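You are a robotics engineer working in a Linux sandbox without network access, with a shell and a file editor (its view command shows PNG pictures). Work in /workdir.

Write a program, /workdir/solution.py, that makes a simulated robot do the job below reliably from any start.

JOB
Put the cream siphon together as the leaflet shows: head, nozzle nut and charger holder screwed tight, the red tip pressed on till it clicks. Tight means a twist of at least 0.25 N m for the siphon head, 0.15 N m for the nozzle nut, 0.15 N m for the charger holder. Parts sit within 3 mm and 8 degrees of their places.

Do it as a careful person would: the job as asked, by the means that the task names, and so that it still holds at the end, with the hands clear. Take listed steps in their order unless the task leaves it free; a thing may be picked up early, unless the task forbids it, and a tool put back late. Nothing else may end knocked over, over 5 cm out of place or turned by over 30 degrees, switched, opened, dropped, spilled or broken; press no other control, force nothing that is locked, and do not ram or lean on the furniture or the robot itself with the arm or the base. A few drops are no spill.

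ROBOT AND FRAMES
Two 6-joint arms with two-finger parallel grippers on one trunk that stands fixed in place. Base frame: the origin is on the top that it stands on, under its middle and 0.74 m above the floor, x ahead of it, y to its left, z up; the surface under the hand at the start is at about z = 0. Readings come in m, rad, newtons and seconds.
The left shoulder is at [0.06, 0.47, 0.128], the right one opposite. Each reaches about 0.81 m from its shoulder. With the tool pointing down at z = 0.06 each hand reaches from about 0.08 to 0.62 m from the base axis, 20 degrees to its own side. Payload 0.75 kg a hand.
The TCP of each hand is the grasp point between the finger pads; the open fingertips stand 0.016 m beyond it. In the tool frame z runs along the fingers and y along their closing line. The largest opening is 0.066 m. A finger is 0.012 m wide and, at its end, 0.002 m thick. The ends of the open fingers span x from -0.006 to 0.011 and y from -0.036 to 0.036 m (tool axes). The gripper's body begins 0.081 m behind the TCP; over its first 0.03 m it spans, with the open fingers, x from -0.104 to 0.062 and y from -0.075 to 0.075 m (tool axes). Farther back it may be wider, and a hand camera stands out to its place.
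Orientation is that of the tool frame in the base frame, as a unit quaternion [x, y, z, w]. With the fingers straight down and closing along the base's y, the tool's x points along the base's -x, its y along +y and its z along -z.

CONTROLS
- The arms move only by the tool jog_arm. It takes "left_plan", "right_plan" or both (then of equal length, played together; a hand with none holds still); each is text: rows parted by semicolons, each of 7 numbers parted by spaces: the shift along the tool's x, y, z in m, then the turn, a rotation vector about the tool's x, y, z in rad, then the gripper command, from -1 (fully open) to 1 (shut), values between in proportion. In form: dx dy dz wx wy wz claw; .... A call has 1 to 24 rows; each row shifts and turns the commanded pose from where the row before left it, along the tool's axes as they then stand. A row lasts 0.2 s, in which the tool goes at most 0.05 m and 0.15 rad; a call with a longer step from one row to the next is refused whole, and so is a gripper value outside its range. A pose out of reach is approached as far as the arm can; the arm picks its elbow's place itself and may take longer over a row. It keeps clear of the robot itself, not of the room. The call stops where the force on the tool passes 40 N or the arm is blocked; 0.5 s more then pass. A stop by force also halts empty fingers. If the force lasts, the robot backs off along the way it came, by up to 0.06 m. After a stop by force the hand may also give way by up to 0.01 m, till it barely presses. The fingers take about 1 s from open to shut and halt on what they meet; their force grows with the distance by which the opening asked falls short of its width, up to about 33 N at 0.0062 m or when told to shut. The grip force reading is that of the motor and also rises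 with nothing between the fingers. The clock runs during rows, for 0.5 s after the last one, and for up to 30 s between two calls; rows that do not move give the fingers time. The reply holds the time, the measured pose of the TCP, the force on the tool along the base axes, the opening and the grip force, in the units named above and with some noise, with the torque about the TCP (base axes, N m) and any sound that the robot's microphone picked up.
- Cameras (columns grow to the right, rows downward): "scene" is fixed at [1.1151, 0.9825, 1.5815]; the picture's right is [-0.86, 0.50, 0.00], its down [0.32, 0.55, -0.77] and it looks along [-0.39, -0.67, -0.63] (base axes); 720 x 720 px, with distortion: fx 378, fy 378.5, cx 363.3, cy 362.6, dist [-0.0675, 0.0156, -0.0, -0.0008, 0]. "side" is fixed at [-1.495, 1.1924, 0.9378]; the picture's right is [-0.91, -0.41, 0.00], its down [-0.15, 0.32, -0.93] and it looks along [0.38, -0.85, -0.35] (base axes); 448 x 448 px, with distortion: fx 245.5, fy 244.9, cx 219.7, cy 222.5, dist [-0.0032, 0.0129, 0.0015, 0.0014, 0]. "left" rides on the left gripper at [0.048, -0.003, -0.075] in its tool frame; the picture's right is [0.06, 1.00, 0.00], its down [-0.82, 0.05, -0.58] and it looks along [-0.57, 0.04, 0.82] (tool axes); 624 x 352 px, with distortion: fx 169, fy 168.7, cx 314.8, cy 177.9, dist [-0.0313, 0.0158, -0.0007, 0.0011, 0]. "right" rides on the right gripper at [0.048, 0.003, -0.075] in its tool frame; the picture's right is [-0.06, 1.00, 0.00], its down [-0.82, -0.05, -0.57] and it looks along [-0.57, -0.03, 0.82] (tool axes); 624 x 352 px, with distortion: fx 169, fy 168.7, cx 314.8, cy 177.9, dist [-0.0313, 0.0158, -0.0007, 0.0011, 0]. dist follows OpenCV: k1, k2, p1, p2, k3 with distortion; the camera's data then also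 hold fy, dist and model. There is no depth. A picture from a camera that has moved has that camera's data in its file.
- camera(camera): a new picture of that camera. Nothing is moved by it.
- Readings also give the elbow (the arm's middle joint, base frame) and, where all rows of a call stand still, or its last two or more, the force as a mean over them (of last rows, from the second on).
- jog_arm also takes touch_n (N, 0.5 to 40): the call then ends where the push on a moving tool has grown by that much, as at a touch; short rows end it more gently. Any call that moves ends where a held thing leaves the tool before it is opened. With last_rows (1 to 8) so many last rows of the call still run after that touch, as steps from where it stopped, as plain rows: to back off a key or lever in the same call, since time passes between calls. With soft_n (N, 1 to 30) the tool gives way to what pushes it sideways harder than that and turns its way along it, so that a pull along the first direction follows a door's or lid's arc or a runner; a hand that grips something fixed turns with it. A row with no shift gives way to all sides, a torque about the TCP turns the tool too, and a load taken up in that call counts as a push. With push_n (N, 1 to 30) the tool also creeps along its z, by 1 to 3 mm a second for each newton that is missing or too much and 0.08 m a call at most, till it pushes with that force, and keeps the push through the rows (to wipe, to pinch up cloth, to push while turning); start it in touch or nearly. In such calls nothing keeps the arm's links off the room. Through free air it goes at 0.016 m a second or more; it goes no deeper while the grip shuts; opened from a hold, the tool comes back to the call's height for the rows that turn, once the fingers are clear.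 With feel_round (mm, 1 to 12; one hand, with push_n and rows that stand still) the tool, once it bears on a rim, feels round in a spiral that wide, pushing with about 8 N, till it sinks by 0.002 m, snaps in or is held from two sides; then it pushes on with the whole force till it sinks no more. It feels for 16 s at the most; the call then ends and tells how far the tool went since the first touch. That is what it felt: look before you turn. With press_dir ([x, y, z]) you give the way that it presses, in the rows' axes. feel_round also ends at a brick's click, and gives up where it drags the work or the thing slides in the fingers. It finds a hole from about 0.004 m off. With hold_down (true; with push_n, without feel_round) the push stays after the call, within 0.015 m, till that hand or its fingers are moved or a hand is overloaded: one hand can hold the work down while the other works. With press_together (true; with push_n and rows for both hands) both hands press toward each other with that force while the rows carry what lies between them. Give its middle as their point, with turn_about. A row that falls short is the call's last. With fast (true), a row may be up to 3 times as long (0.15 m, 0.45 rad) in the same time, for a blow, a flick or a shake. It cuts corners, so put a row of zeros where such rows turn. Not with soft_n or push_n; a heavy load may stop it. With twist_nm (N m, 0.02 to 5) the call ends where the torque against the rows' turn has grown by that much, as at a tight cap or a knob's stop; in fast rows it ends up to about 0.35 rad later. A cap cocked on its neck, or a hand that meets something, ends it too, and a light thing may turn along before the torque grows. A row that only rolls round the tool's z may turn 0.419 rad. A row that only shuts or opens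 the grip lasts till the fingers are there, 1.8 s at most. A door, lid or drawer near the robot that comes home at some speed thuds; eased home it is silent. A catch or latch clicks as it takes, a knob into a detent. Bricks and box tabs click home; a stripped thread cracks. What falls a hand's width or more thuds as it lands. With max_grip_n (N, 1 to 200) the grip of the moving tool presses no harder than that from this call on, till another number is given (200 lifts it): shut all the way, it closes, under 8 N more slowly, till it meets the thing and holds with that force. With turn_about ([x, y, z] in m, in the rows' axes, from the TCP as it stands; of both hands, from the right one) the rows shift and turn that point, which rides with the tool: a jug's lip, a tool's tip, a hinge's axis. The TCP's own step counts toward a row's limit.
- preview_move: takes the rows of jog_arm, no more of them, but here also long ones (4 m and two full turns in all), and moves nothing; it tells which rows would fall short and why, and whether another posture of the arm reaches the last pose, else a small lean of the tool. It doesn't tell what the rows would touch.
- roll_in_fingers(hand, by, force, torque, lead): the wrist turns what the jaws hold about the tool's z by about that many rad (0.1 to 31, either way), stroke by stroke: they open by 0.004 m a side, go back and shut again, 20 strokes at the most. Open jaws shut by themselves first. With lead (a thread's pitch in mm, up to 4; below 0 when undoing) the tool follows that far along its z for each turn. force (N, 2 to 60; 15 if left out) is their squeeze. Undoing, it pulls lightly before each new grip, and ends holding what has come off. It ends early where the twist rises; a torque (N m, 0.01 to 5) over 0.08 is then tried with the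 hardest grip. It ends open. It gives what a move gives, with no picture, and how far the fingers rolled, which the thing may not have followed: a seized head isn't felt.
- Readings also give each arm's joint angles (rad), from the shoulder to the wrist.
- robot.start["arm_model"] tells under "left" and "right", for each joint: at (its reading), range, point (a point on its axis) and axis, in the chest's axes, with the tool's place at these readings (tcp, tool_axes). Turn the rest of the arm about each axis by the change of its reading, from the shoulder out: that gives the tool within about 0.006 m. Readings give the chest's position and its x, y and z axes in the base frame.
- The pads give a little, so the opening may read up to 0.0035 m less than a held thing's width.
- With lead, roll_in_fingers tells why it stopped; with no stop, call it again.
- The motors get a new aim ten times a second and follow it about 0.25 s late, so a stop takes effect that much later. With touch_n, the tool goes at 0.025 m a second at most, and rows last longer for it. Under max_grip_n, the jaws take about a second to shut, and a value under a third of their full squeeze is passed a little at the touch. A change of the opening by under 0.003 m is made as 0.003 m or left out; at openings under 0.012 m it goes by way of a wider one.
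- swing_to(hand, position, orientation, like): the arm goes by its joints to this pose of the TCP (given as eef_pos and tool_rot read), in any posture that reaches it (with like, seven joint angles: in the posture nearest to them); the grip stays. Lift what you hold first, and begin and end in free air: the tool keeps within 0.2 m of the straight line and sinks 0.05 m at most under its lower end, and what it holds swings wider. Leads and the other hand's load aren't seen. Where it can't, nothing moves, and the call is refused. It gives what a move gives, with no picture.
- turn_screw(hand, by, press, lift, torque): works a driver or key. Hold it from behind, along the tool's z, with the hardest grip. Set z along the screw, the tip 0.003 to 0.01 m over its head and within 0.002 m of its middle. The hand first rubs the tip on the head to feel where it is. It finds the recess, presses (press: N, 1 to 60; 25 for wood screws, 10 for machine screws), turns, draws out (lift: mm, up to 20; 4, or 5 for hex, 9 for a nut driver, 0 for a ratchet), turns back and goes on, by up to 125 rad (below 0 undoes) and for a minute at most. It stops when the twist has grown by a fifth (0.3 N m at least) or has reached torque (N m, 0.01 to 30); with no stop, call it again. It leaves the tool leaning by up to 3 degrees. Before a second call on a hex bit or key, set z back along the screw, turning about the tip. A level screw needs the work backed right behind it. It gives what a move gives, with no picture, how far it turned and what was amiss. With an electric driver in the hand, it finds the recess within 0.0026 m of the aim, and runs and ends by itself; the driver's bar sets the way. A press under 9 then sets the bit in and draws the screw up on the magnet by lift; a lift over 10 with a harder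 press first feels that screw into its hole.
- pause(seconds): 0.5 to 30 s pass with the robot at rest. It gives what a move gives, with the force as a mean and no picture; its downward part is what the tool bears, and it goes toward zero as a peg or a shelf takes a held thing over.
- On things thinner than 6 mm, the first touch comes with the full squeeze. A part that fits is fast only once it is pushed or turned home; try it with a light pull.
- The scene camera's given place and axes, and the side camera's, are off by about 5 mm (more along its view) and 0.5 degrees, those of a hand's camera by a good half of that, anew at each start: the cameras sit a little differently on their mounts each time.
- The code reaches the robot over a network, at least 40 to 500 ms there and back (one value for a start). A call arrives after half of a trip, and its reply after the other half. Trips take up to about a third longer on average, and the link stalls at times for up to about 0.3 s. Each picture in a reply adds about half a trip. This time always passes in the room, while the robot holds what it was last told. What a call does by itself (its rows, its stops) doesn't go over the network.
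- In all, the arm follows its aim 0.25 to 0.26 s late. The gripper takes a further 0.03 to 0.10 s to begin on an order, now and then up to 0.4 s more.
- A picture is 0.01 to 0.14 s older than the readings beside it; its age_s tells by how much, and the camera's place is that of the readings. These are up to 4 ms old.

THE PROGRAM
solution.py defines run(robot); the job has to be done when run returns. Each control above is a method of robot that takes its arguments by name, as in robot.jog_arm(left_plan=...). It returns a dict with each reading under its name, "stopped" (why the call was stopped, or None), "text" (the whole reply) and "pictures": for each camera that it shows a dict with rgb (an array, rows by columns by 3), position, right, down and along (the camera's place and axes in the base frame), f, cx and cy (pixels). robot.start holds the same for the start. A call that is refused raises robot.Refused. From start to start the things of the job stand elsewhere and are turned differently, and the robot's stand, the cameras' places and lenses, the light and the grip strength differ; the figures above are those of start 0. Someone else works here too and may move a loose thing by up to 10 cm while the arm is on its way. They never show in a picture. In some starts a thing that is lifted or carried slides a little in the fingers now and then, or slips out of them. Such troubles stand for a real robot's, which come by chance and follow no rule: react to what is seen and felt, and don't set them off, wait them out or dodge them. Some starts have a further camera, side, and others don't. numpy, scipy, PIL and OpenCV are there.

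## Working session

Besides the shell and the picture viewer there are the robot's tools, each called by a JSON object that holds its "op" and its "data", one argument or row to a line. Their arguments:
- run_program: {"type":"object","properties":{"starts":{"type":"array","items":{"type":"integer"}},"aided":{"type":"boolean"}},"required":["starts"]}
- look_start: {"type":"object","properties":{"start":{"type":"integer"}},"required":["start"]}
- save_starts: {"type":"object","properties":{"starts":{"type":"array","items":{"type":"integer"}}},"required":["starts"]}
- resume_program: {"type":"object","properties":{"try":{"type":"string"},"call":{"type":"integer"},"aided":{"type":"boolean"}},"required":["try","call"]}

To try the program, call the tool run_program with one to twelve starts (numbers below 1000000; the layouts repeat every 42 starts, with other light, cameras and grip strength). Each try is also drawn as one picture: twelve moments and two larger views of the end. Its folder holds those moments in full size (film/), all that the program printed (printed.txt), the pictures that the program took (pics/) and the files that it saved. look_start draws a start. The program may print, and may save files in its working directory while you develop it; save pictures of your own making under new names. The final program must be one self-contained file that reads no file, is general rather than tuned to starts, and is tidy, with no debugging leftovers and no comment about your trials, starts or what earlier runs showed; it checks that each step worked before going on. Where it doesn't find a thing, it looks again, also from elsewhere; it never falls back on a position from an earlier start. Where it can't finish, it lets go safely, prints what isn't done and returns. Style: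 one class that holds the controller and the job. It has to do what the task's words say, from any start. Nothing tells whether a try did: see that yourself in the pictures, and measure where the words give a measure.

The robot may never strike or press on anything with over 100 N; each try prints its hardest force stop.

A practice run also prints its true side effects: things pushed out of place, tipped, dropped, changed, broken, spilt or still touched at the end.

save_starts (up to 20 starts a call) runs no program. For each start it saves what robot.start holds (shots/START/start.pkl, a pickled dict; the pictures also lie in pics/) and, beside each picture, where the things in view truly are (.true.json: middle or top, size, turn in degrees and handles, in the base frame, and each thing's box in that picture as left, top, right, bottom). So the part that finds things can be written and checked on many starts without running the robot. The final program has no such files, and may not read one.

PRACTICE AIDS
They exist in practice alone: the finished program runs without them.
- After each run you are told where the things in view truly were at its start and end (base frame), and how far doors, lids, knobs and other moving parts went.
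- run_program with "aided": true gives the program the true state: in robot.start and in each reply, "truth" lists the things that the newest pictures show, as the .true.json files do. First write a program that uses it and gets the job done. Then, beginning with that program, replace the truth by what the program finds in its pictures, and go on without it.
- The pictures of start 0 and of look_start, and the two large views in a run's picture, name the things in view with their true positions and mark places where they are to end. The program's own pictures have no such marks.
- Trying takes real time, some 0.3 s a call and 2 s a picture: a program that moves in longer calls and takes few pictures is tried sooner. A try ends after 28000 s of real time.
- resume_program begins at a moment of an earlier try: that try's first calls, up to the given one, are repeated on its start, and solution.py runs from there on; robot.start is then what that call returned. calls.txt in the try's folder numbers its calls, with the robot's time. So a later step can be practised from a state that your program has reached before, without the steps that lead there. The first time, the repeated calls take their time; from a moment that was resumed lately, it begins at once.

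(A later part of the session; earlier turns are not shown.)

```bash
cd /workdir && cat src/d_motion.py
```

```text
# ---------------------------------------------------------------- the job

CELL = 0.01  # the map of what stands round the parts
MAP_CORNER = np.array([-0.3, -0.8, 0.0])
MAP = MAP_CORNER + CELL * np.moveaxis(np.indices((120, 161, 50)), 0, -1)
MAP_X, MAP_Y = MAP[:, :, 0, 0], MAP[:, :, 0, 1]
BOARD, BOARD_SIZE = 0.01, np.array([0.5, 0.28])  # the parts lie on the table or on a board this thick and large
NEST = np.array([0.1245, 0.067, 0.0])  # the board has a round nest about here and one opposite
LEAFLET = (0.42, 0.27)  # its width and height
FOUND, SURE = 0.38, 0.52  # the shares of an outline that must lie on edges
MARGIN = 0.02  # kept from everything on the way
GAP = 0.008  # between an open finger and the part
APPROACH, LIFT, HOVER = 0.04, 0.035, 0.03  # the straight stretches to a grasp, up from it, and down to a mouth
STROKE = 2.6  # the wrist rolls that far each way
SURPLUS = 0.15  # threads are twisted that much harder than asked (N m)
ATTEMPTS = 7
# Poses of the right hand for the first pictures (x, y, z, heading, tilt, lean); the left hand mirrors them.
SURVEY = [(0.33, -0.40, 0.29, 0.8, 0.6, -0.2), (0.22, -0.45, 0.22, 1.4, 0.6, 0.1), (0.14, -0.36, 0.30, 2.5, 0.0, -0.3),
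          (0.12, -0.30, 0.24, 1.4, 0.7, -0.1), (0.14, -0.20, 0.26, 0.4, 0.7, 0.3), (0.22, -0.28, 0.23, 1.5, -0.4, -0.6),
          (0.31, -0.24, 0.28, 2.8, -0.3, 0.3), (0.25, 0.00, 0.22, 2.6, -0.3, -0.2), (0.13, -0.07, 0.23, -0.2, -0.2, -0.3),
          (0.24, -0.13, 0.28, -0.6, -0.2, 0.2), (0.29, -0.14, 0.22, 0.1, 0.3, 0.0)]
REST = (0.24, -0.42, 0.28, 0.3, 0.0, 0.0)


class SiphonJob:
    """The controller of both arms and the steps of the leaflet."""

    class Trouble(Exception):
        """A step did not go as it should."""

    def __init__(self, robot):
        self.robot = robot
        self.random = np.random.default_rng(0)
        self.arms = {}
        for hand, side in SIDE.items():
            model, picture = robot.start["arm_model"][hand], robot.start["pictures"][hand]
            q = np.delete(model["at"], 2)
            self.arms[hand] = Record(side=side, q=q, aim=chain(side, q)[0], play=np.zeros(6), grip=-1.0, opening=WIDEST, load=None,
                                     strained=False, ahead=np.zeros((0, 6)), errors=np.zeros(len(ERROR_SPREAD)), lens=lens_of(picture),
                                     mount=invert(chain(side, q)[0]) @ picture_pose(picture))
        self.places = {}  # where the parts that are in no hand stand or lie
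        self.built = {"bottle": 0.0}  # what is put together so far, with the height of each part on its base
        self.driven = set()  # the parts that have been screwed or pressed, and so may not be lifted off again
        self.turner = None  # the hand that works from above while the other holds the bottle
        self.sounds = []
        self.board = np.eye(4)
        self.set_relief(np.where(MAP_X > 0.47, 0.27, 0.15))

    # ------------------------------------------------------------ moving

    def call(self, name, **arguments):
        reply = getattr(self.robot, name)(**arguments)
        self.sounds += [str(reply["heard"])] if reply.get("heard") else []
        for hand, arm in self.arms.items():
            if hand + "_eef_pos" in reply:
                q = np.delete(reply[hand + "_joint angles"], 2)
                J = jacobian(arm.side, q)[:3]
                rest = reply[hand + "_eef_pos"] - chain(arm.side, q)[0][:3, 3]
                arm.q = q + np.linalg.solve(J.T @ J + 0.03 * np.eye(6), J.T @ rest)
                arm.opening = reply[hand + "_grip_width"]
        return reply

    def tool(self, hand):
        arm = self.arms[hand]
        return true_tool(arm.side, arm.errors, arm.q)

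    def angles(self, hand, tools):
        """The joint readings, in both wrist postures, at which the tool truly has these poses."""
        arm = self.arms[hand]
        q = postures(arm.side, invert(foot_pose(arm.side, arm.errors)) @ tools) - arm.errors[:6]
        return q - arm.errors[6:12] * weight_torque(arm.side, q)

    def aimed(self, hand):
        arm = self.arms[hand]
        q = nearest(postures(arm.side, arm.aim), arm.q)
        return arm.q if np.isnan(q).any() or np.abs(q - arm.q).max() > 0.5 else q

    def send(self, hand, aims, grip=None, **options):
        """Plays commanded poses as rows, and keeps track of the commanded pose."""
        arm = self.arms[hand]
        arm.grip = arm.grip if grip is None else grip
        steps = []
        for before, after in zip([arm.aim, *aims], aims):
            step = invert(before) @ after
            only_rolls = length(step[:3, 3]) + length(step[2, :2]) < 1e-7
            count = int(max(length(step[:3, 3]) / 0.048, length(rotvec(step[:3, :3])) / (0.415 if only_rolls else 0.145))) + 1
            steps += list(between(before, after, np.arange(1, count + 1) / count))
        for batch in np.array_split(steps, (len(steps) + 23) // 24):
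            moves = invert(np.array([arm.aim, *batch[:-1]])) @ batch
            rows = np.column_stack([moves[:, :3, 3], rotvec(moves[:, :3, :3]), np.full(len(batch), arm.grip)])
            reply = self.call("jog_arm", **{hand + "_plan": "; ".join(" ".join(f"{v:.6f}" for v in row) for row in rows)}, **options)
            arm.aim = batch[-1]
            if reply["stopped"]:
                arm.aim, arm.play, arm.strained = chain(arm.side, arm.q)[0], np.zeros(6), True
                break
        return reply

    def follow(self, hand, path, hop=0.0):
        """Moves the joints along a path of readings, leading each joint by its dead band.

        The arm ignores the least changes of its aim, unless they come with a hop."""
        arm = self.arms[hand]
        start, aimed = arm.q, self.aimed(hand)
        play, aims = arm.play, []
        for before, q in zip([start, *path], path):
            play = np.clip(play + 8 * (q - before), -PLAY, PLAY)
            aims.append(q + aimed - start + play - arm.play)
        aims, arm.play = list(chain(arm.side, aims)[0]), play
        reply = self.send(hand, [shifted(aims[0], hop * UP)] * bool(hop) + aims)
        if arm.load and arm.opening < 0.4 * GRIPS[arm.load.name].width:
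            load, arm.load = arm.load, None
            if length((self.tool(hand) - load.taken_at)[:2, 3]) < 0.03:
                self.places[load.name] = load.taken_at @ load.place
            raise self.Trouble(f"the {load.name} slipped out of the {hand} hand")
        if reply["stopped"]:
            raise self.Trouble(f"the {hand} arm was stopped on its way")
        return reply

    def line(self, hand, goal, step=0.015, start=None):
        """Joint readings along the straight way of the tool to the goal, or None."""
        arm = self.arms[hand]
        path = [arm.q if start is None else start]
        here = true_tool(arm.side, arm.errors, path[0])
        move = invert(here) @ goal
        count = int(max(length(move[:3, 3]), 0.15 * length(rotvec(move[:3, :3]))) / step) + 1
        for options in self.angles(hand, between(here, goal, np.arange(1, count + 1) / count)):
            path.append(nearest(options, path[-1]))
        path = np.array(path[1:])
        return path if ((path > LOWEST) & (path < HIGHEST)).all() else None

    def glide(self, hand, goal, step=0.015):
        path = self.line(hand, goal, step)
        if path is None:
            raise self.Trouble(f"the {hand} hand cannot reach on")
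        return self.follow(hand, path)

    def settle(self, hand, goal, within=0.0005, point=PAD, rise=0.001, tries=8):
        """Brings a point of the tool to its goal in small corrections, judged by the readings, unless it bears on something."""
        arm = self.arms[hand]
        for _ in range(tries):
            tool = self.tool(hand)
            miss, askew = apply(goal, point) - apply(tool, point), rotvec(goal[:3, :3] @ tool[:3, :3].T)
            self.note("   settle", (miss * 1000).round(1), (askew * 1000).round())
            if length(miss[:2]) < within and abs(miss[2]) < rise and length(askew) < 0.035:
                break
            miss[2] -= np.clip(miss[2], -rise / 2, rise / 2)
            weights = 1 / np.array([0.0001, 0.0001, 0.0002, 0.01, 0.01, 0.01])
            J = jacobian(arm.side, arm.q + arm.errors[:6], point) * weights[:, None]
            change = np.linalg.solve(J.T @ J + np.diag([1e4, 1e5, 1e4, 3e3, 3e3, 1e3]), J.T @ (np.r_[miss, askew] * weights))
            if self.follow(hand, [arm.q + 0.8 * change], hop=0.002)[hand + "_ft_force"][2] > 12 and miss[2] < 0:
                break

    def set_grip(self, hand, opening=None, **options):
        """Opens the fingers that far, or shuts them."""
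        arm = self.arms[hand]
        grip = 1.0 if opening is None else float(np.clip(1 - 2 * opening / WIDEST, -1, 1))
        return self.send(hand, [arm.aim], grip, **options)

    # ------------------------------------------------------------ keeping clear

    def set_relief(self, heights):
        """Makes the distance map from the heights of what stands on the table, and from the robot's trunk."""
        z = MAP[0, 0, :, 2]
        trunk = np.hypot(MAP_X[..., None] + 0.25 * (z - 0.1).clip(0), MAP_Y[..., None]) < np.where(z < 0.1, 0.05, 0.03)
        feet = np.hypot(MAP_X - SHOULDER[0], np.abs(MAP_Y) - SHOULDER[1])[..., None] < np.where(z < 0.03, 0.11, 0.075) * (z < 0.15)
        self.field = np.float32(CELL * (ndimage.distance_transform_edt(~(trunk | feet | (z < heights[..., None]))) - 0.5))

    def from_relief(self, points):
        return ndimage.map_coordinates(self.field, np.moveaxis((points - MAP_CORNER) / CELL, -1, 0), order=1, mode="nearest")

    def balls(self, hand, q, opening=None, loaded=True):
        """Centres and radii of the balls that cover the hand, what it holds, and the arm."""
        arm = self.arms[hand]
        own = hand_balls(arm.opening if opening is None else opening)
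        if loaded and arm.load:
            held = part_balls(arm.load.name)
            own = np.vstack([own, np.column_stack([apply(arm.load.place, held[:, :3]), held[:, 3]])])
        tool, _, pivots = chain(arm.side, true_angles(arm.side, arm.errors, np.atleast_2d(q)))
        shares = np.linspace(0, 1, 7)[:-1, None]
        links = [pivots[:, [a]] * (1 - s) + pivots[:, [b]] * s for a, b, s in ((2, 3, shares), (2, 0, shares[:3]))]
        centres = apply(foot_pose(arm.side, arm.errors), np.concatenate([apply(tool, own[:, :3]), *links], 1))
        return centres, np.r_[own[:, 3], np.full(9, 0.045)]

    def without(self, *names):
        return {name: place for name, place in self.places.items() if name not in names}

    def past_board(self, points):
        """How far the points lie outside the board's edge; negative over the board."""
        sides = np.abs(apply(invert(self.board), points)[..., :2]) - BOARD_SIZE / 2
        return length(sides.clip(0)) + sides.max(-1).clip(max=0)

    def clearance(self, hand, q, opening=None, loaded=True, things=None, sink=0.0, alone=False):
        """For each set of readings the least distance of the arm from things, the table and the other arm, now and on its way ahead.

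        For the fingers and their load, the table and the board count as lower by the sink."""
        centres, radii = self.balls(hand, q, opening, loaded)
        z = centres[..., 2].copy()
        z[:, :2 * len(FINGER_BALLS)] += sink
        z[:, len(hand_balls(0)):-9] += sink
        room = np.minimum(z, np.hypot(self.past_board(centres).clip(0), (z - BOARD).clip(0)))
        room = np.minimum(room, self.from_relief(centres))
        for name, place in (self.places if things is None else things).items():
            room = np.minimum(room, distance_to(name, place, centres))
        if not alone:
            other = self.arms[OTHER[hand]]
            stations, sizes = self.balls(OTHER[hand], np.vstack([other.q, other.ahead]))
            for others in stations:
                squares = (centres ** 2).sum(-1)[..., None] + (others ** 2).sum(-1) - 2 * centres @ others.T
                room = np.minimum(room, (np.sqrt(squares.clip(0)) - sizes).min(-1))
        return (room - radii).min(1)

    def reachable(self, hand, ways, spare=0.1):
        """Readings for each way (tool poses in a row) in its easier wrist posture, and its cost; infinite where there is none."""
        arm = self.arms[hand]
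        q = np.swapaxes(self.angles(hand, ways), 1, 2)
        fine = ((q > LOWEST + spare) & (q < HIGHEST - spare)).all(-1) & (q[..., 2] > 0.55) & (np.abs(q[..., 4]) > BENT)
        fine &= (np.abs(q[..., 3]) < 2.0) & (np.abs(q[..., 0] - 1) < 1.7) & (np.abs(q - q[:, :, :1]).max(-1) < 1.2)
        strain = 3 * (1.0 - q[..., 2]).clip(0) + 0.3 * q[..., 3] ** 2 + 2 * (0.6 - np.abs(q[..., 4])).clip(0) + 0.3 * (q[..., 4] < 0)
        cost = np.where(fine, 0.1 * length((q - arm.q) * TRAVEL) + strain, np.inf).max(-1)
        return q[np.arange(len(q)), cost.argmin(-1)], cost.min(-1)

    def rank(self, hand, ways, opening, things, graze=0.0):
        """Readings and costs of the ways, with narrow places counted in. The hand may graze things that deep."""
        q, cost = self.reachable(hand, ways)
        fine = np.isfinite(cost)
        if fine.any():
            room = self.clearance(hand, q[fine].reshape(-1, 6), opening, False, things, 0.003, True).reshape(fine.sum(), -1) + graze
            cost[fine] += np.where(room.min(1) > 0, (0.012 / (room.clip(0) + 0.002)).mean(1), np.inf)
        return q, cost

    def plan(self, hand, goal):
        """Corners of a free way through joint space to the goal, or None."""
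        arm = self.arms[hand]
        ends = np.array([arm.q, goal])
        room = self.clearance(hand, ends)

        def free(a, b):
            q = np.linspace(a, b, int(length((b - a) * TRAVEL) / 0.05) + 3)
            needed = (room - 0.002 + 0.04 * length((q[:, None] - ends) * TRAVEL)).min(1).clip(max=MARGIN)
            return (self.clearance(hand, q) > needed).all()

        if free(*ends):
            return [goal]
        tools = true_tool(arm.side, arm.errors, ends)
        nodes = [*ends, self.rest_angles(hand)]
        for end, tool in zip(ends, tools):
            lifts = [z * UP - back * tool[:3, 2] for z in (0, 0.04, 0.09, 0.16) for back in (0, 0.05, 0.11) if z + back]
            nodes += [nearest(options, end) for options in self.angles(hand, shifted(tool, np.array(lifts)))]
            nodes += list(end - np.outer((0.12, 0.25, 0.45), (0, 1, 0, 0, 0, 0)))
        shares = self.random.random((70, 1))
        nodes += list(ends[0] * shares + ends[1] * (1 - shares) + self.random.normal((0, -0.3, 0, 0, 0, 0), (0.3, 0.25, 0.3, 0.3, 0.4, 0.5), (70, 6)))
        extra = np.array(nodes[2:])
        extra = extra[((extra > LOWEST + 0.08) & (extra < HIGHEST - 0.08)).all(1) & (extra[:, 2] > 0.55) & (np.abs(extra[:, 4]) > BENT)]
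        nodes = np.vstack([ends, extra[self.clearance(hand, extra) > min(MARGIN, room.min() + 0.004)]])
        costs, checked = length((nodes[:, None] - nodes) * TRAVEL) + 0.15, set()
        costs[0, 1] = costs[1, 0] = np.inf
        for _ in range(300):
            before = csgraph.dijkstra(costs, indices=1, return_predecessors=True)[1]
            if before[0] < 0:
                return None
            way = [0]
            while way[-1] != 1:
                way.append(before[way[-1]])
            for a, b in zip(way, way[1:]):
                if (a, b) not in checked and not free(nodes[a], nodes[b]):
                    costs[a, b] = costs[b, a] = np.inf
                    break
                checked.add((a, b))
            else:
                return list(nodes[way[1:]])
        return None

    def stretch(self, hand, start, end):
        """Readings from the start to the end, about a row apart and closer at both ends."""
        arm = self.arms[hand]
        tools = chain(arm.side, np.linspace(start, end, 12))[0]
        steps = invert(tools[:-1]) @ tools[1:]
        rows = 11 * max(length(steps[:, :3, 3]).max() / 0.042, length(rotvec(steps[:, :3, :3])).max() / 0.135)
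        count = int(rows * (1.3 if arm.load else 1)) + 1
        return list(start + np.outer(np.r_[0.35, np.arange(1, count), count - 0.35, count] / count, end - start))

    def travel(self, hand, goal, corners=None):
        """Goes to the readings by a free way. Where the wrist passes through straight, the arm is swung by its joints."""
        arm = self.arms[hand]
        corners = corners or self.plan(hand, goal)
        if corners is None:
            raise self.Trouble(f"no free way for the {hand} arm")
        if arm.strained:
            self.swing(hand, arm.q)
        path = []
        for a, b in zip([arm.q, *corners], corners):
            if a[4] * b[4] < 0:
                shares = (np.array([-BENT, BENT]) + abs(a[4])) / abs(a[4] - b[4])
                before, after = a + np.outer(shares.clip(0, 1), b - a)
                self.follow(hand, path + self.stretch(hand, a, before))
                path, a = [], after if self.swing(hand, after + arm.play) else before
                self.note("   crossed", a is after, np.abs(arm.q - after).max())
            path += self.stretch(hand, a, b)
        self.follow(hand, path)
        if np.abs(arm.q - goal).max() > 0.15:
            arm.strained = True
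            raise self.Trouble(f"the {hand} arm is not in the posture that was planned")

    def swing(self, hand, q):
        """Sets the commanded pose anew, to that of these joint angles. Tells whether the robot did so."""
        arm = self.arms[hand]
        aim = chain(arm.side, q)[0]
        with suppress(self.robot.Refused):
            self.call("swing_to", hand=hand, position=aim[:3, 3].tolist(), orientation=Rotation.from_matrix(aim[:3, :3]).as_quat().tolist(),
                      like=np.insert(q, 2, 0.0).tolist())
            arm.aim, arm.play, arm.strained = aim, np.clip(q - arm.q, -PLAY, PLAY), False
        return arm.aim is aim

    def posed(self, hand, x, y, z, heading, tilt, lean):
        """The readings for a pose given for the right hand; mirrored for the left."""
        mirror = -SIDE[hand]
        return self.angles(hand, pose(pointing(mirror * heading, tilt, mirror * lean), (x, mirror * y, z)))[0]

    def rest_angles(self, hand):
        return self.posed(hand, *REST)

    def rest(self, hand):
        if np.abs(self.arms[hand].q - self.rest_angles(hand)).max() > 0.1:
            self.travel(hand, self.rest_angles(hand))

    # ------------------------------------------------------------ seeing

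    def view_from(self, hand, picture=None, q=None):
        """What goes with a picture of this hand: the true place of its camera, and the hands in its way."""
        arm = self.arms[hand]
        view = Record(hand=hand, lens=arm.lens, maps={}, readings={h: a.q for h, a in self.arms.items()},
                      hulls={h: hand_hulls(a.opening + 0.002 * bool(a.load), h != hand) for h, a in self.arms.items()})
        if picture:
            arm.q = nearest(postures(arm.side, picture_pose(picture) @ invert(arm.mount)), arm.q)
            view.rgb = np.ascontiguousarray(picture["rgb"], np.uint8)
            view.smooth = cv2.GaussianBlur(255 * (np.float32(view.rgb) / 255) ** 0.75, (0, 0), 0.6)
        view.readings[hand] = arm.q if q is None else q
        return self.place_view(view)

    def place_view(self, view):
        tools = {h: true_tool(a.side, a.errors, view.readings[h]) for h, a in self.arms.items()}
        arm = self.arms[view.hand]
        view.camera = tools[view.hand] @ true_mount(arm.errors, arm.mount)
        view.hands = [(invert(tools[h]), view.hulls[h]) for h in (view.hand, OTHER[view.hand])]
        return view

    def look(self, hand):
        return self.view_from(hand, self.call("camera", camera=hand)["pictures"][hand])

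    def survey(self):
        """Pictures of the whole table from both hands."""
        views = []
        for hand in self.arms:
            self.rest(OTHER[hand])
            for spot in SURVEY:
                goal = self.posed(hand, *spot)
                corners = (not self.places or self.clearance(hand, goal)[0] > MARGIN) and self.plan(hand, goal)
                if corners:
                    self.travel(hand, goal, corners)
                    views.append(self.look(hand))
        self.rest(hand)
        return views

    def calibrate(self, views):
        """Finds the errors of both arms from the pictures, and returns the points of the room that are well fixed."""
        readings = np.array([view.readings[view.hand] for view in views])
        hands = np.array([view.hand for view in views])

        def cameras_of(errors):
            cameras = np.zeros((len(views), 4, 4))
            for (hand, arm), own in zip(self.arms.items(), errors.reshape(2, -1)):
                cameras[hands == hand] = true_tool(arm.side, own, readings[hands == hand]) @ true_mount(own, arm.mount)
            return cameras

        found, spread = [features(view) for view in views], np.tile(ERROR_SPREAD, 2)
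        errors = np.zeros(len(spread))
        for gate, widest, steps in ((0.16, 10, 14), (0.016, 2, 8), (0.011, 1, 6)):
            picture, track, rays = tracks(found, cameras_of(errors), gate)
            errors, points, scatter, miss = adjust_bundle(cameras_of, errors, spread, picture, track, rays, views[0].lens.focal[0],
                                                          np.geomspace(widest, 0.3, steps).clip(0.5))
            self.note("calibrated", len(points), np.median(miss), np.bincount(picture, miss < 1))
        for arm, own in zip(self.arms.values(), errors.reshape(2, -1)):
            arm.errors = own
        for view in views:
            self.place_view(view)
        return points[(scatter < 0.01) & (np.bincount(track, miss < 1.0) >= 3)]
```

```bash
cd /workdir && cat src/f_hands.py
```

```text
    # ------------------------------------------------------------ taking and giving

    def grasps(self, name, headings, tilts, height=None, depth=None, across=PAD[0]):
        """Tool poses in the part's frame, with the fingers to both sides of its axis."""
        grip = GRIPS[name]
        R = pointing(headings, tilts)
        return pose(R, UP * (height or grip.height) - R @ np.array([across, grip.aside, FINGERTIP - (depth or grip.depth)]))

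    def set_down_ways(self, hand, name, grasp, mouth, depth, things):
        """The readings and costs with which the held part can go down at the mouth, for all headings."""
        spins = pose(turn(2, np.linspace(-np.pi, np.pi, 72, endpoint=False)))
        levels = pose(p=np.outer([HOVER, 0, -depth], UP))
        ways = mouth @ levels @ spins[:, None] @ grasp
        return self.rank(hand, np.concatenate([ways, ways[:, -1:] @ pose(p=-0.03 * UP)], 1), GRIPS[name].width + 0.008, things)

    def best_grasp(self, name, things, mouth=None, depth=0.0, narrow=False):
        """How a loose part is best taken, with a narrow and shallow grasp if asked, so that it can go that deep into a mouth; or None."""
        place, grip = self.places[name], GRIPS[name]
        up = place[2, :3]
        if up[2] > 0.6:
            headings, tilts = np.linspace(-np.pi, np.pi, 48, endpoint=False), np.linspace(-0.2, grip.tilt + 0.3 * narrow, 6 + 2 * narrow)
        else:
            leans = np.arange(-5, 6) * 0.11 if narrow else [-0.15, 0, 0.15]
            headings, tilts = np.arctan2(-up[1], -up[0]) + np.add.outer([0, np.pi], leans).ravel(), np.arange(0.95 - 0.2 * narrow, 2, 0.2)
            tilts = np.r_[tilts, -tilts]
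        if name == "head":
            headings = headings[np.abs(np.cos(headings)) > 0.75]
        opening = min(WIDEST, grip.width + (0.8 if narrow else 2) * GAP)
        best = Record(cost=np.inf)
        for hand, tilt in product([self.turner] if self.on_siphon(name) else self.arms, tilts):
            grasps = self.grasps(name, headings, tilt, depth=min(grip.depth, 0.005) if narrow else None)
            ways = place @ grasps[:, None] @ pose(p=np.outer([-APPROACH, -APPROACH / 2, 0], UP))
            ways = np.concatenate([ways, shifted(ways[:, -1:], LIFT * UP)], 1)
            q, cost = self.rank(hand, ways, opening, things, 0.003 * narrow)
            cost += 4 * np.abs(ways[:, 0, 2, 1]) + 0.5 * (1 + ways[:, 0, 2, 2]) + 1.5 * (tilt < -0.5) + grip.level * abs(tilt)
            i = cost.argmin()
            if cost[i] < best.cost and mouth is not None:
                cost[i] += self.set_down_ways(hand, name, grasps[i], mouth, depth, things)[1].min()
            if cost[i] < best.cost:
                best = Record(cost=cost[i], hand=hand, grasp=grasps[i], q=q[i, 0], opening=opening)
        return best if np.isfinite(best.cost) else None

    def regrasp(self, name, grasp, tool):
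        """The pose of the tool for this grasp, with the round part's frame turned to suit the tool's heading."""
        place = self.places[name]
        side = place[:3, :3].T @ tool[:3, 1]
        return place @ pose(turn(2, np.arctan2(side[1], side[0]) - np.arctan2(grasp[1, 1], grasp[0, 1]))) @ grasp

    def refit(self, name, view):
        """Fits a loose part anew, to one picture from near by."""
        place = self.places[name]
        screens = {other: at for other, at in self.without(name).items() if distance_to(other, at, middle_of(name, place)) < 0.12}
        spin = 0.1 if abs(place[2, 2]) < 0.6 or name == "head" else 0.0
        found, = best_of([fit([group(start, (0.002, 0.002, 0.001), 0.01, spin)], [view], screens, slack=0)
                          for start in ({name: place}, sought({name: place}, [view], screens, 0.008, 0.002))])
        self.note("refit", name, found.score, (middle_of(name, found.parts[name]) - middle_of(name, place)) * 1000)
        if found.score < FOUND:
            raise self.Trouble(f"the {name} is not where it lay")
        self.places.update(found.parts)

    def close_on(self, hand, name, force):
        self.set_grip(hand, max_grip_n=force)
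        self.note("width", name, self.arms[hand].opening)
        if not 0.6 < self.arms[hand].opening / GRIPS[name].width < 1.35:
            raise self.Trouble(f"the {hand} hand missed the {name}")

    def above_ground(self, hand, tool):
        """The tool's pose, raised as far as it takes to keep the fingertips off the board and the table."""
        half = self.arms[hand].opening / 2 + 0.002
        tips = apply(tool, list(product((-0.0025, 0.009), (-half, half), (FINGERTIP,))))
        return shifted(tool, max(0.0, (BOARD * (self.past_board(tips) < 0) + 0.002 - tips[:, 2]).max()) * UP)

    def take(self, name, mouth=None, depth=0.0):
        """Takes a loose part up, and returns the hand that holds it. If it cannot go to the mouth from where it lies, it is first laid elsewhere."""
        way = self.best_grasp(name, self.without(name), mouth, depth) or self.best_grasp(name, self.without(name), mouth, depth, True)
        if not way:
            if mouth is not None:
                self.put_aside(self.take(name))
            raise self.Trouble(f"no hand can take the {name} as it lies and bring it to its place")
        hand, grip, lodged = way.hand, GRIPS[name], self.on_siphon(name)
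        self.note("grasp", name, hand, "cost", way.cost, "tilt", np.arctan2(-way.grasp[2, 0], -way.grasp[2, 2]), way.q.round(2), way.opening)
        (self.hold_bottle if lodged else self.rest)(OTHER[hand])
        self.set_grip(hand, way.opening, max_grip_n=200)
        self.travel(hand, way.q)
        for back in (0.6 * APPROACH, 0):
            self.refit(name, self.look(hand))
            goal = self.above_ground(hand, self.regrasp(name, way.grasp, self.tool(hand))) @ pose(p=(0, 0, -back))
            self.glide(hand, goal, 0.006)
            self.settle(hand, goal, 0.0015 if back else 0.0008, rise=0.003 if back else 0.001)
        tool = self.tool(hand)
        self.close_on(hand, name, grip.force)
        self.arms[hand].load = Record(name=name, place=centred(invert(tool) @ self.places.pop(name), grip), taken_at=tool)
        self.glide(hand, shifted(tool, (LIFT + depth * lodged) * UP), 0.006)
        if lodged:
            self.leave_bottle(OTHER[hand])
        return hand

    def free_spots(self, *leaving):
        """Level spots on the board and the table, and how far each is from the nearest thing but those that are leaving."""
        spots = np.array(list(product(np.arange(0.13, 0.42, 0.015), np.arange(-0.3, 0.301, 0.015), [0.0])))
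        spots = np.vstack([self.places[name][:3, 3] for name in leaving[:1]] + [spots])
        spots[:, 2] = BOARD * (self.past_board(spots) < 0)
        free = {name: distance_to(name, place, spots) for name, place in self.without(*leaving).items()}
        level = np.min([np.abs(self.past_board(spots))] + [free.pop(name) for name in list(free) if name not in GRIPS], 0) > 0.04
        free = np.min([*free.values(), self.from_relief(spots + 0.06 * UP), self.from_relief(spots + 0.26 * UP) - 0.075], 0)
        return spots[level], free[level]

    def put_aside(self, hand):
        """Puts what the hand holds down on a free spot, standing or lying as it was found."""
        load = self.arms[hand].load
        for _ in range(4):
            rise = self.line(hand, shifted(self.tool(hand), 0.022 * UP), 0.005)
            if rise is not None and self.clearance(hand, self.arms[hand].q, alone=True)[0] < 0.01:
                self.follow(hand, rise)
        R = (load.taken_at @ load.place)[:3, :3]
        R = frame(R[:, 2] * ((0, 0, 1) if abs(R[2, 2]) > 0.6 else (1, 1, 0)), R[:, 0])
        resting = pose(R, -R[:, 2] * HEIGHT[load.name] / 2)
        resting = shifted(resting, -lowest(load.name, resting) * UP)
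        spots, free = self.free_spots()
        for spot in spots[np.argsort(length(spots - (0.27, 0.1 * SIDE[hand], 0)) - 5 * free.clip(max=0.11))[:80:4]]:
            q, cost = self.set_down_ways(hand, load.name, resting @ invert(load.place), pose(p=spot), 0.0, self.places)
            if np.isfinite(cost.min()):
                self.travel(hand, q[cost.argmin(), 0])
                goal = self.above_ground(hand, true_tool(SIDE[hand], self.arms[hand].errors, q[cost.argmin(), 1]))
                self.glide(hand, shifted(goal, 0.003 * UP), 0.005)
                self.settle(hand, goal, 0.002, tries=5)
                return self.let_go(hand)
        raise self.Trouble(f"there is no free spot for the {load.name}")

    def glance(self, hand):
        """Fits the held part, which may have slid or turned between the pads, to a picture of its own hand."""
        view, load, tool = self.look(hand), self.arms[hand].load, self.tool(hand)
        starts = [{load.name: tool @ about(PAD, (0, angle, 0)) @ load.place} for angle in sorted(np.arange(-6, 7) * 0.08, key=abs)]
        found, = best_of([fit([group(start, 0.0015, 0.04, pivot=apply(tool, PAD))], [view], slack=0) for start in starts], 0.05)
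        self.note("glance", found.score, rotvec((invert(tool) @ found.parts[load.name] @ invert(load.place))[:3, :3]), found.parts[load.name][:3, 2:].T)
        if found.score > FOUND:
            load.place = centred(invert(tool) @ found.parts[load.name], GRIPS[load.name])

    def sight(self, hand):
        """Fits the held part and the siphon to pictures of both hands."""
        views = [self.look(hand), self.look(OTHER[hand])]
        load, tool = self.arms[hand].load, self.tool(hand)
        starts = [tool @ about(PAD, (0, angle, 0)) @ load.place for angle in (0, -0.15, 0.15, -0.35, 0.35)]
        place, score, _ = self.fit_with_top(load.name, starts, views, 0.0007, 0.007, 0.1, pivot=apply(tool, PAD))
        if score < FOUND - 0.05:
            raise self.Trouble(f"the {load.name} is not in the hand as it should be")
        load.place = invert(tool) @ place

    def over(self, hand, mouth, height):
        """The tool's pose that puts the held part in line with the mouth, its end that high over it."""
        load = self.arms[hand].load
        part = self.tool(hand) @ load.place
        return pose(frame(mouth[:3, 2], part[:3, 0]), apply(mouth, height * UP)) @ invert(load.place)

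    def offset(self, hand, mouth):
        """Where the held part's end is in the frame of the mouth."""
        return (invert(mouth) @ self.tool(hand) @ self.arms[hand].load.place)[:3, 3]

    def bring(self, hand, mouth, depth):
        load = self.arms[hand].load
        q, cost = self.set_down_ways(hand, load.name, invert(load.place), mouth, depth, self.places)
        if np.isinf(cost.min()):
            raise self.Trouble(f"the {load.name} cannot be brought to its place")
        self.note("bring", cost.min(), q[cost.argmin(), 0].round(2))
        self.travel(hand, q[cost.argmin(), 0])

    def lower(self, hand, mouth, height, within=0.0004):
        """Brings the held part in line with the mouth, that high over it, coming from above."""
        if self.offset(hand, mouth)[2] > height + 0.004:
            self.glide(hand, self.over(hand, mouth, height + 0.002), 0.004)
        self.settle(hand, self.over(hand, mouth, height), within, self.arms[hand].load.place[:3, 3], 0.0015)
        self.note("lowered", height * 1000, self.offset(hand, mouth) * 1000)

    def sink(self, hand, mouth, depth, push):
        """Lowers the held part step by step till it is that deep in the mouth or meets that push, and tells how deep it got."""
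        arm = self.arms[hand]
        give = np.clip(push * (jacobian(arm.side, arm.q)[2] ** 2 / STIFFNESS).sum(), 0.0045, 0.016)
        height, behind, easy, felt = self.offset(hand, mouth)[2], 0.0, (arm.aim, arm.play), [2.0]
        for _ in range(40):
            if height < 0.0005 - depth or behind > give or felt[-1] > np.median(felt) + 2.5 * push:
                break
            asked = min(0.005 if height < -0.02 and not behind else 0.003, height + depth + 0.001)
            felt.append(self.glide(hand, self.over(hand, mouth, height - asked), 0.004)[hand + "_ft_force"][2])
            gained = height - self.offset(hand, mouth)[2]
            height, behind = height - gained, max(0.0, behind + asked - 1.5 * gained)
            if behind < 0.003:
                easy = (arm.aim, arm.play)
            self.note("   sink", self.offset(hand, mouth) * 1000, behind * 1000, give * 1000, felt[-1])
        if behind >= 0.003:
            self.send(hand, [easy[0]])
            arm.play = easy[1]
        return -height

    def work_spot(self):
        """A free place for the bottle, where one hand can screw from above while the other holds the bottle; and the former hand."""
        spots, free = self.free_spots(*self.built)
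        reaches = length(spots[:, None, :2] - SHOULDER[:2] * [(1, 1), (1, -1)])
        near, far, moves = reaches.min(1), reaches.max(1), length((spots - self.places["bottle"][:3, 3])[:, :2])
        cost = 20 * (near - 0.42).clip(0) + 12 * (far - 0.58).clip(0) + 15 * (0.12 - free).clip(0) + 10 * (0.2 - spots[:, 0]).clip(0)
        cost += np.where((free < 0.06) | (near > 0.455), np.inf, moves + 0.4 * (moves > 0))
        best = (np.inf,)
        for i in np.argsort(cost)[:60]:
            hand = list(self.arms)[reaches[i].argmin()]
            total = cost[i] + self.holds(OTHER[hand], pose(p=spots[i]))[2].min() if cost[i] < best[0] - 1.0 else np.inf
            if total < best[0] - 0.1:
                best = min(best, (total + 2 * self.hindered(spots[i]), i, hand))
        if len(best) == 1:
            raise self.Trouble("there is no free place to work at")
        self.note("spot", best, spots[best[1]], cost[best[1]], free[best[1]])
        return spots[best[1]], best[2]

    def hindered(self, spot):
        """How many of the parts near a spot will be hard to take once the siphon stands there."""
        near = [name for name, place in self.without(*self.built).items() if name in SEATS and length(middle_of(name, place) - spot) < 0.17]
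        top = pose(p=spot + (HEIGHT["siphon"] + 0.01) * UP)
        return sum(not self.best_grasp(name, {**self.without(name, *self.built), "siphon": pose(p=spot)}, top) for name in near)

    def holds(self, hand, place):
        """Grasps round the bottle's body that leave the other hand room above, with their readings and costs."""
        headings = np.linspace(-np.pi, np.pi, 48, endpoint=False)
        grasps = np.vstack([self.grasps("bottle", headings, tilt, 0.095, 0.013) for tilt in (1.25, 1.4, 1.55, -1.1, -1.3, -1.5)])
        ways = place @ grasps[:, None] @ pose(p=np.outer([-0.06, -0.03, 0], UP))
        return (grasps, *self.rank(hand, ways, WIDEST, {**self.without(*self.built), "sweep": place}))

    def withdraw(self, hand, back=APPROACH):
        """Opens the fingers, if they are shut, and draws them back."""
        arm = self.arms[hand]
        if arm.grip == 1:
            self.set_grip(hand, arm.opening + 0.012, max_grip_n=200)
        goal = self.tool(hand) @ pose(p=(0, 0, -back))
        self.glide(hand, goal, 0.006)
        self.settle(hand, goal, 0.005, rise=0.006)
        arm.strained = True

    def let_go(self, hand):
        arm = self.arms[hand]
        self.places[arm.load.name] = self.tool(hand) @ arm.load.place
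        arm.load = None
        self.withdraw(hand)
```

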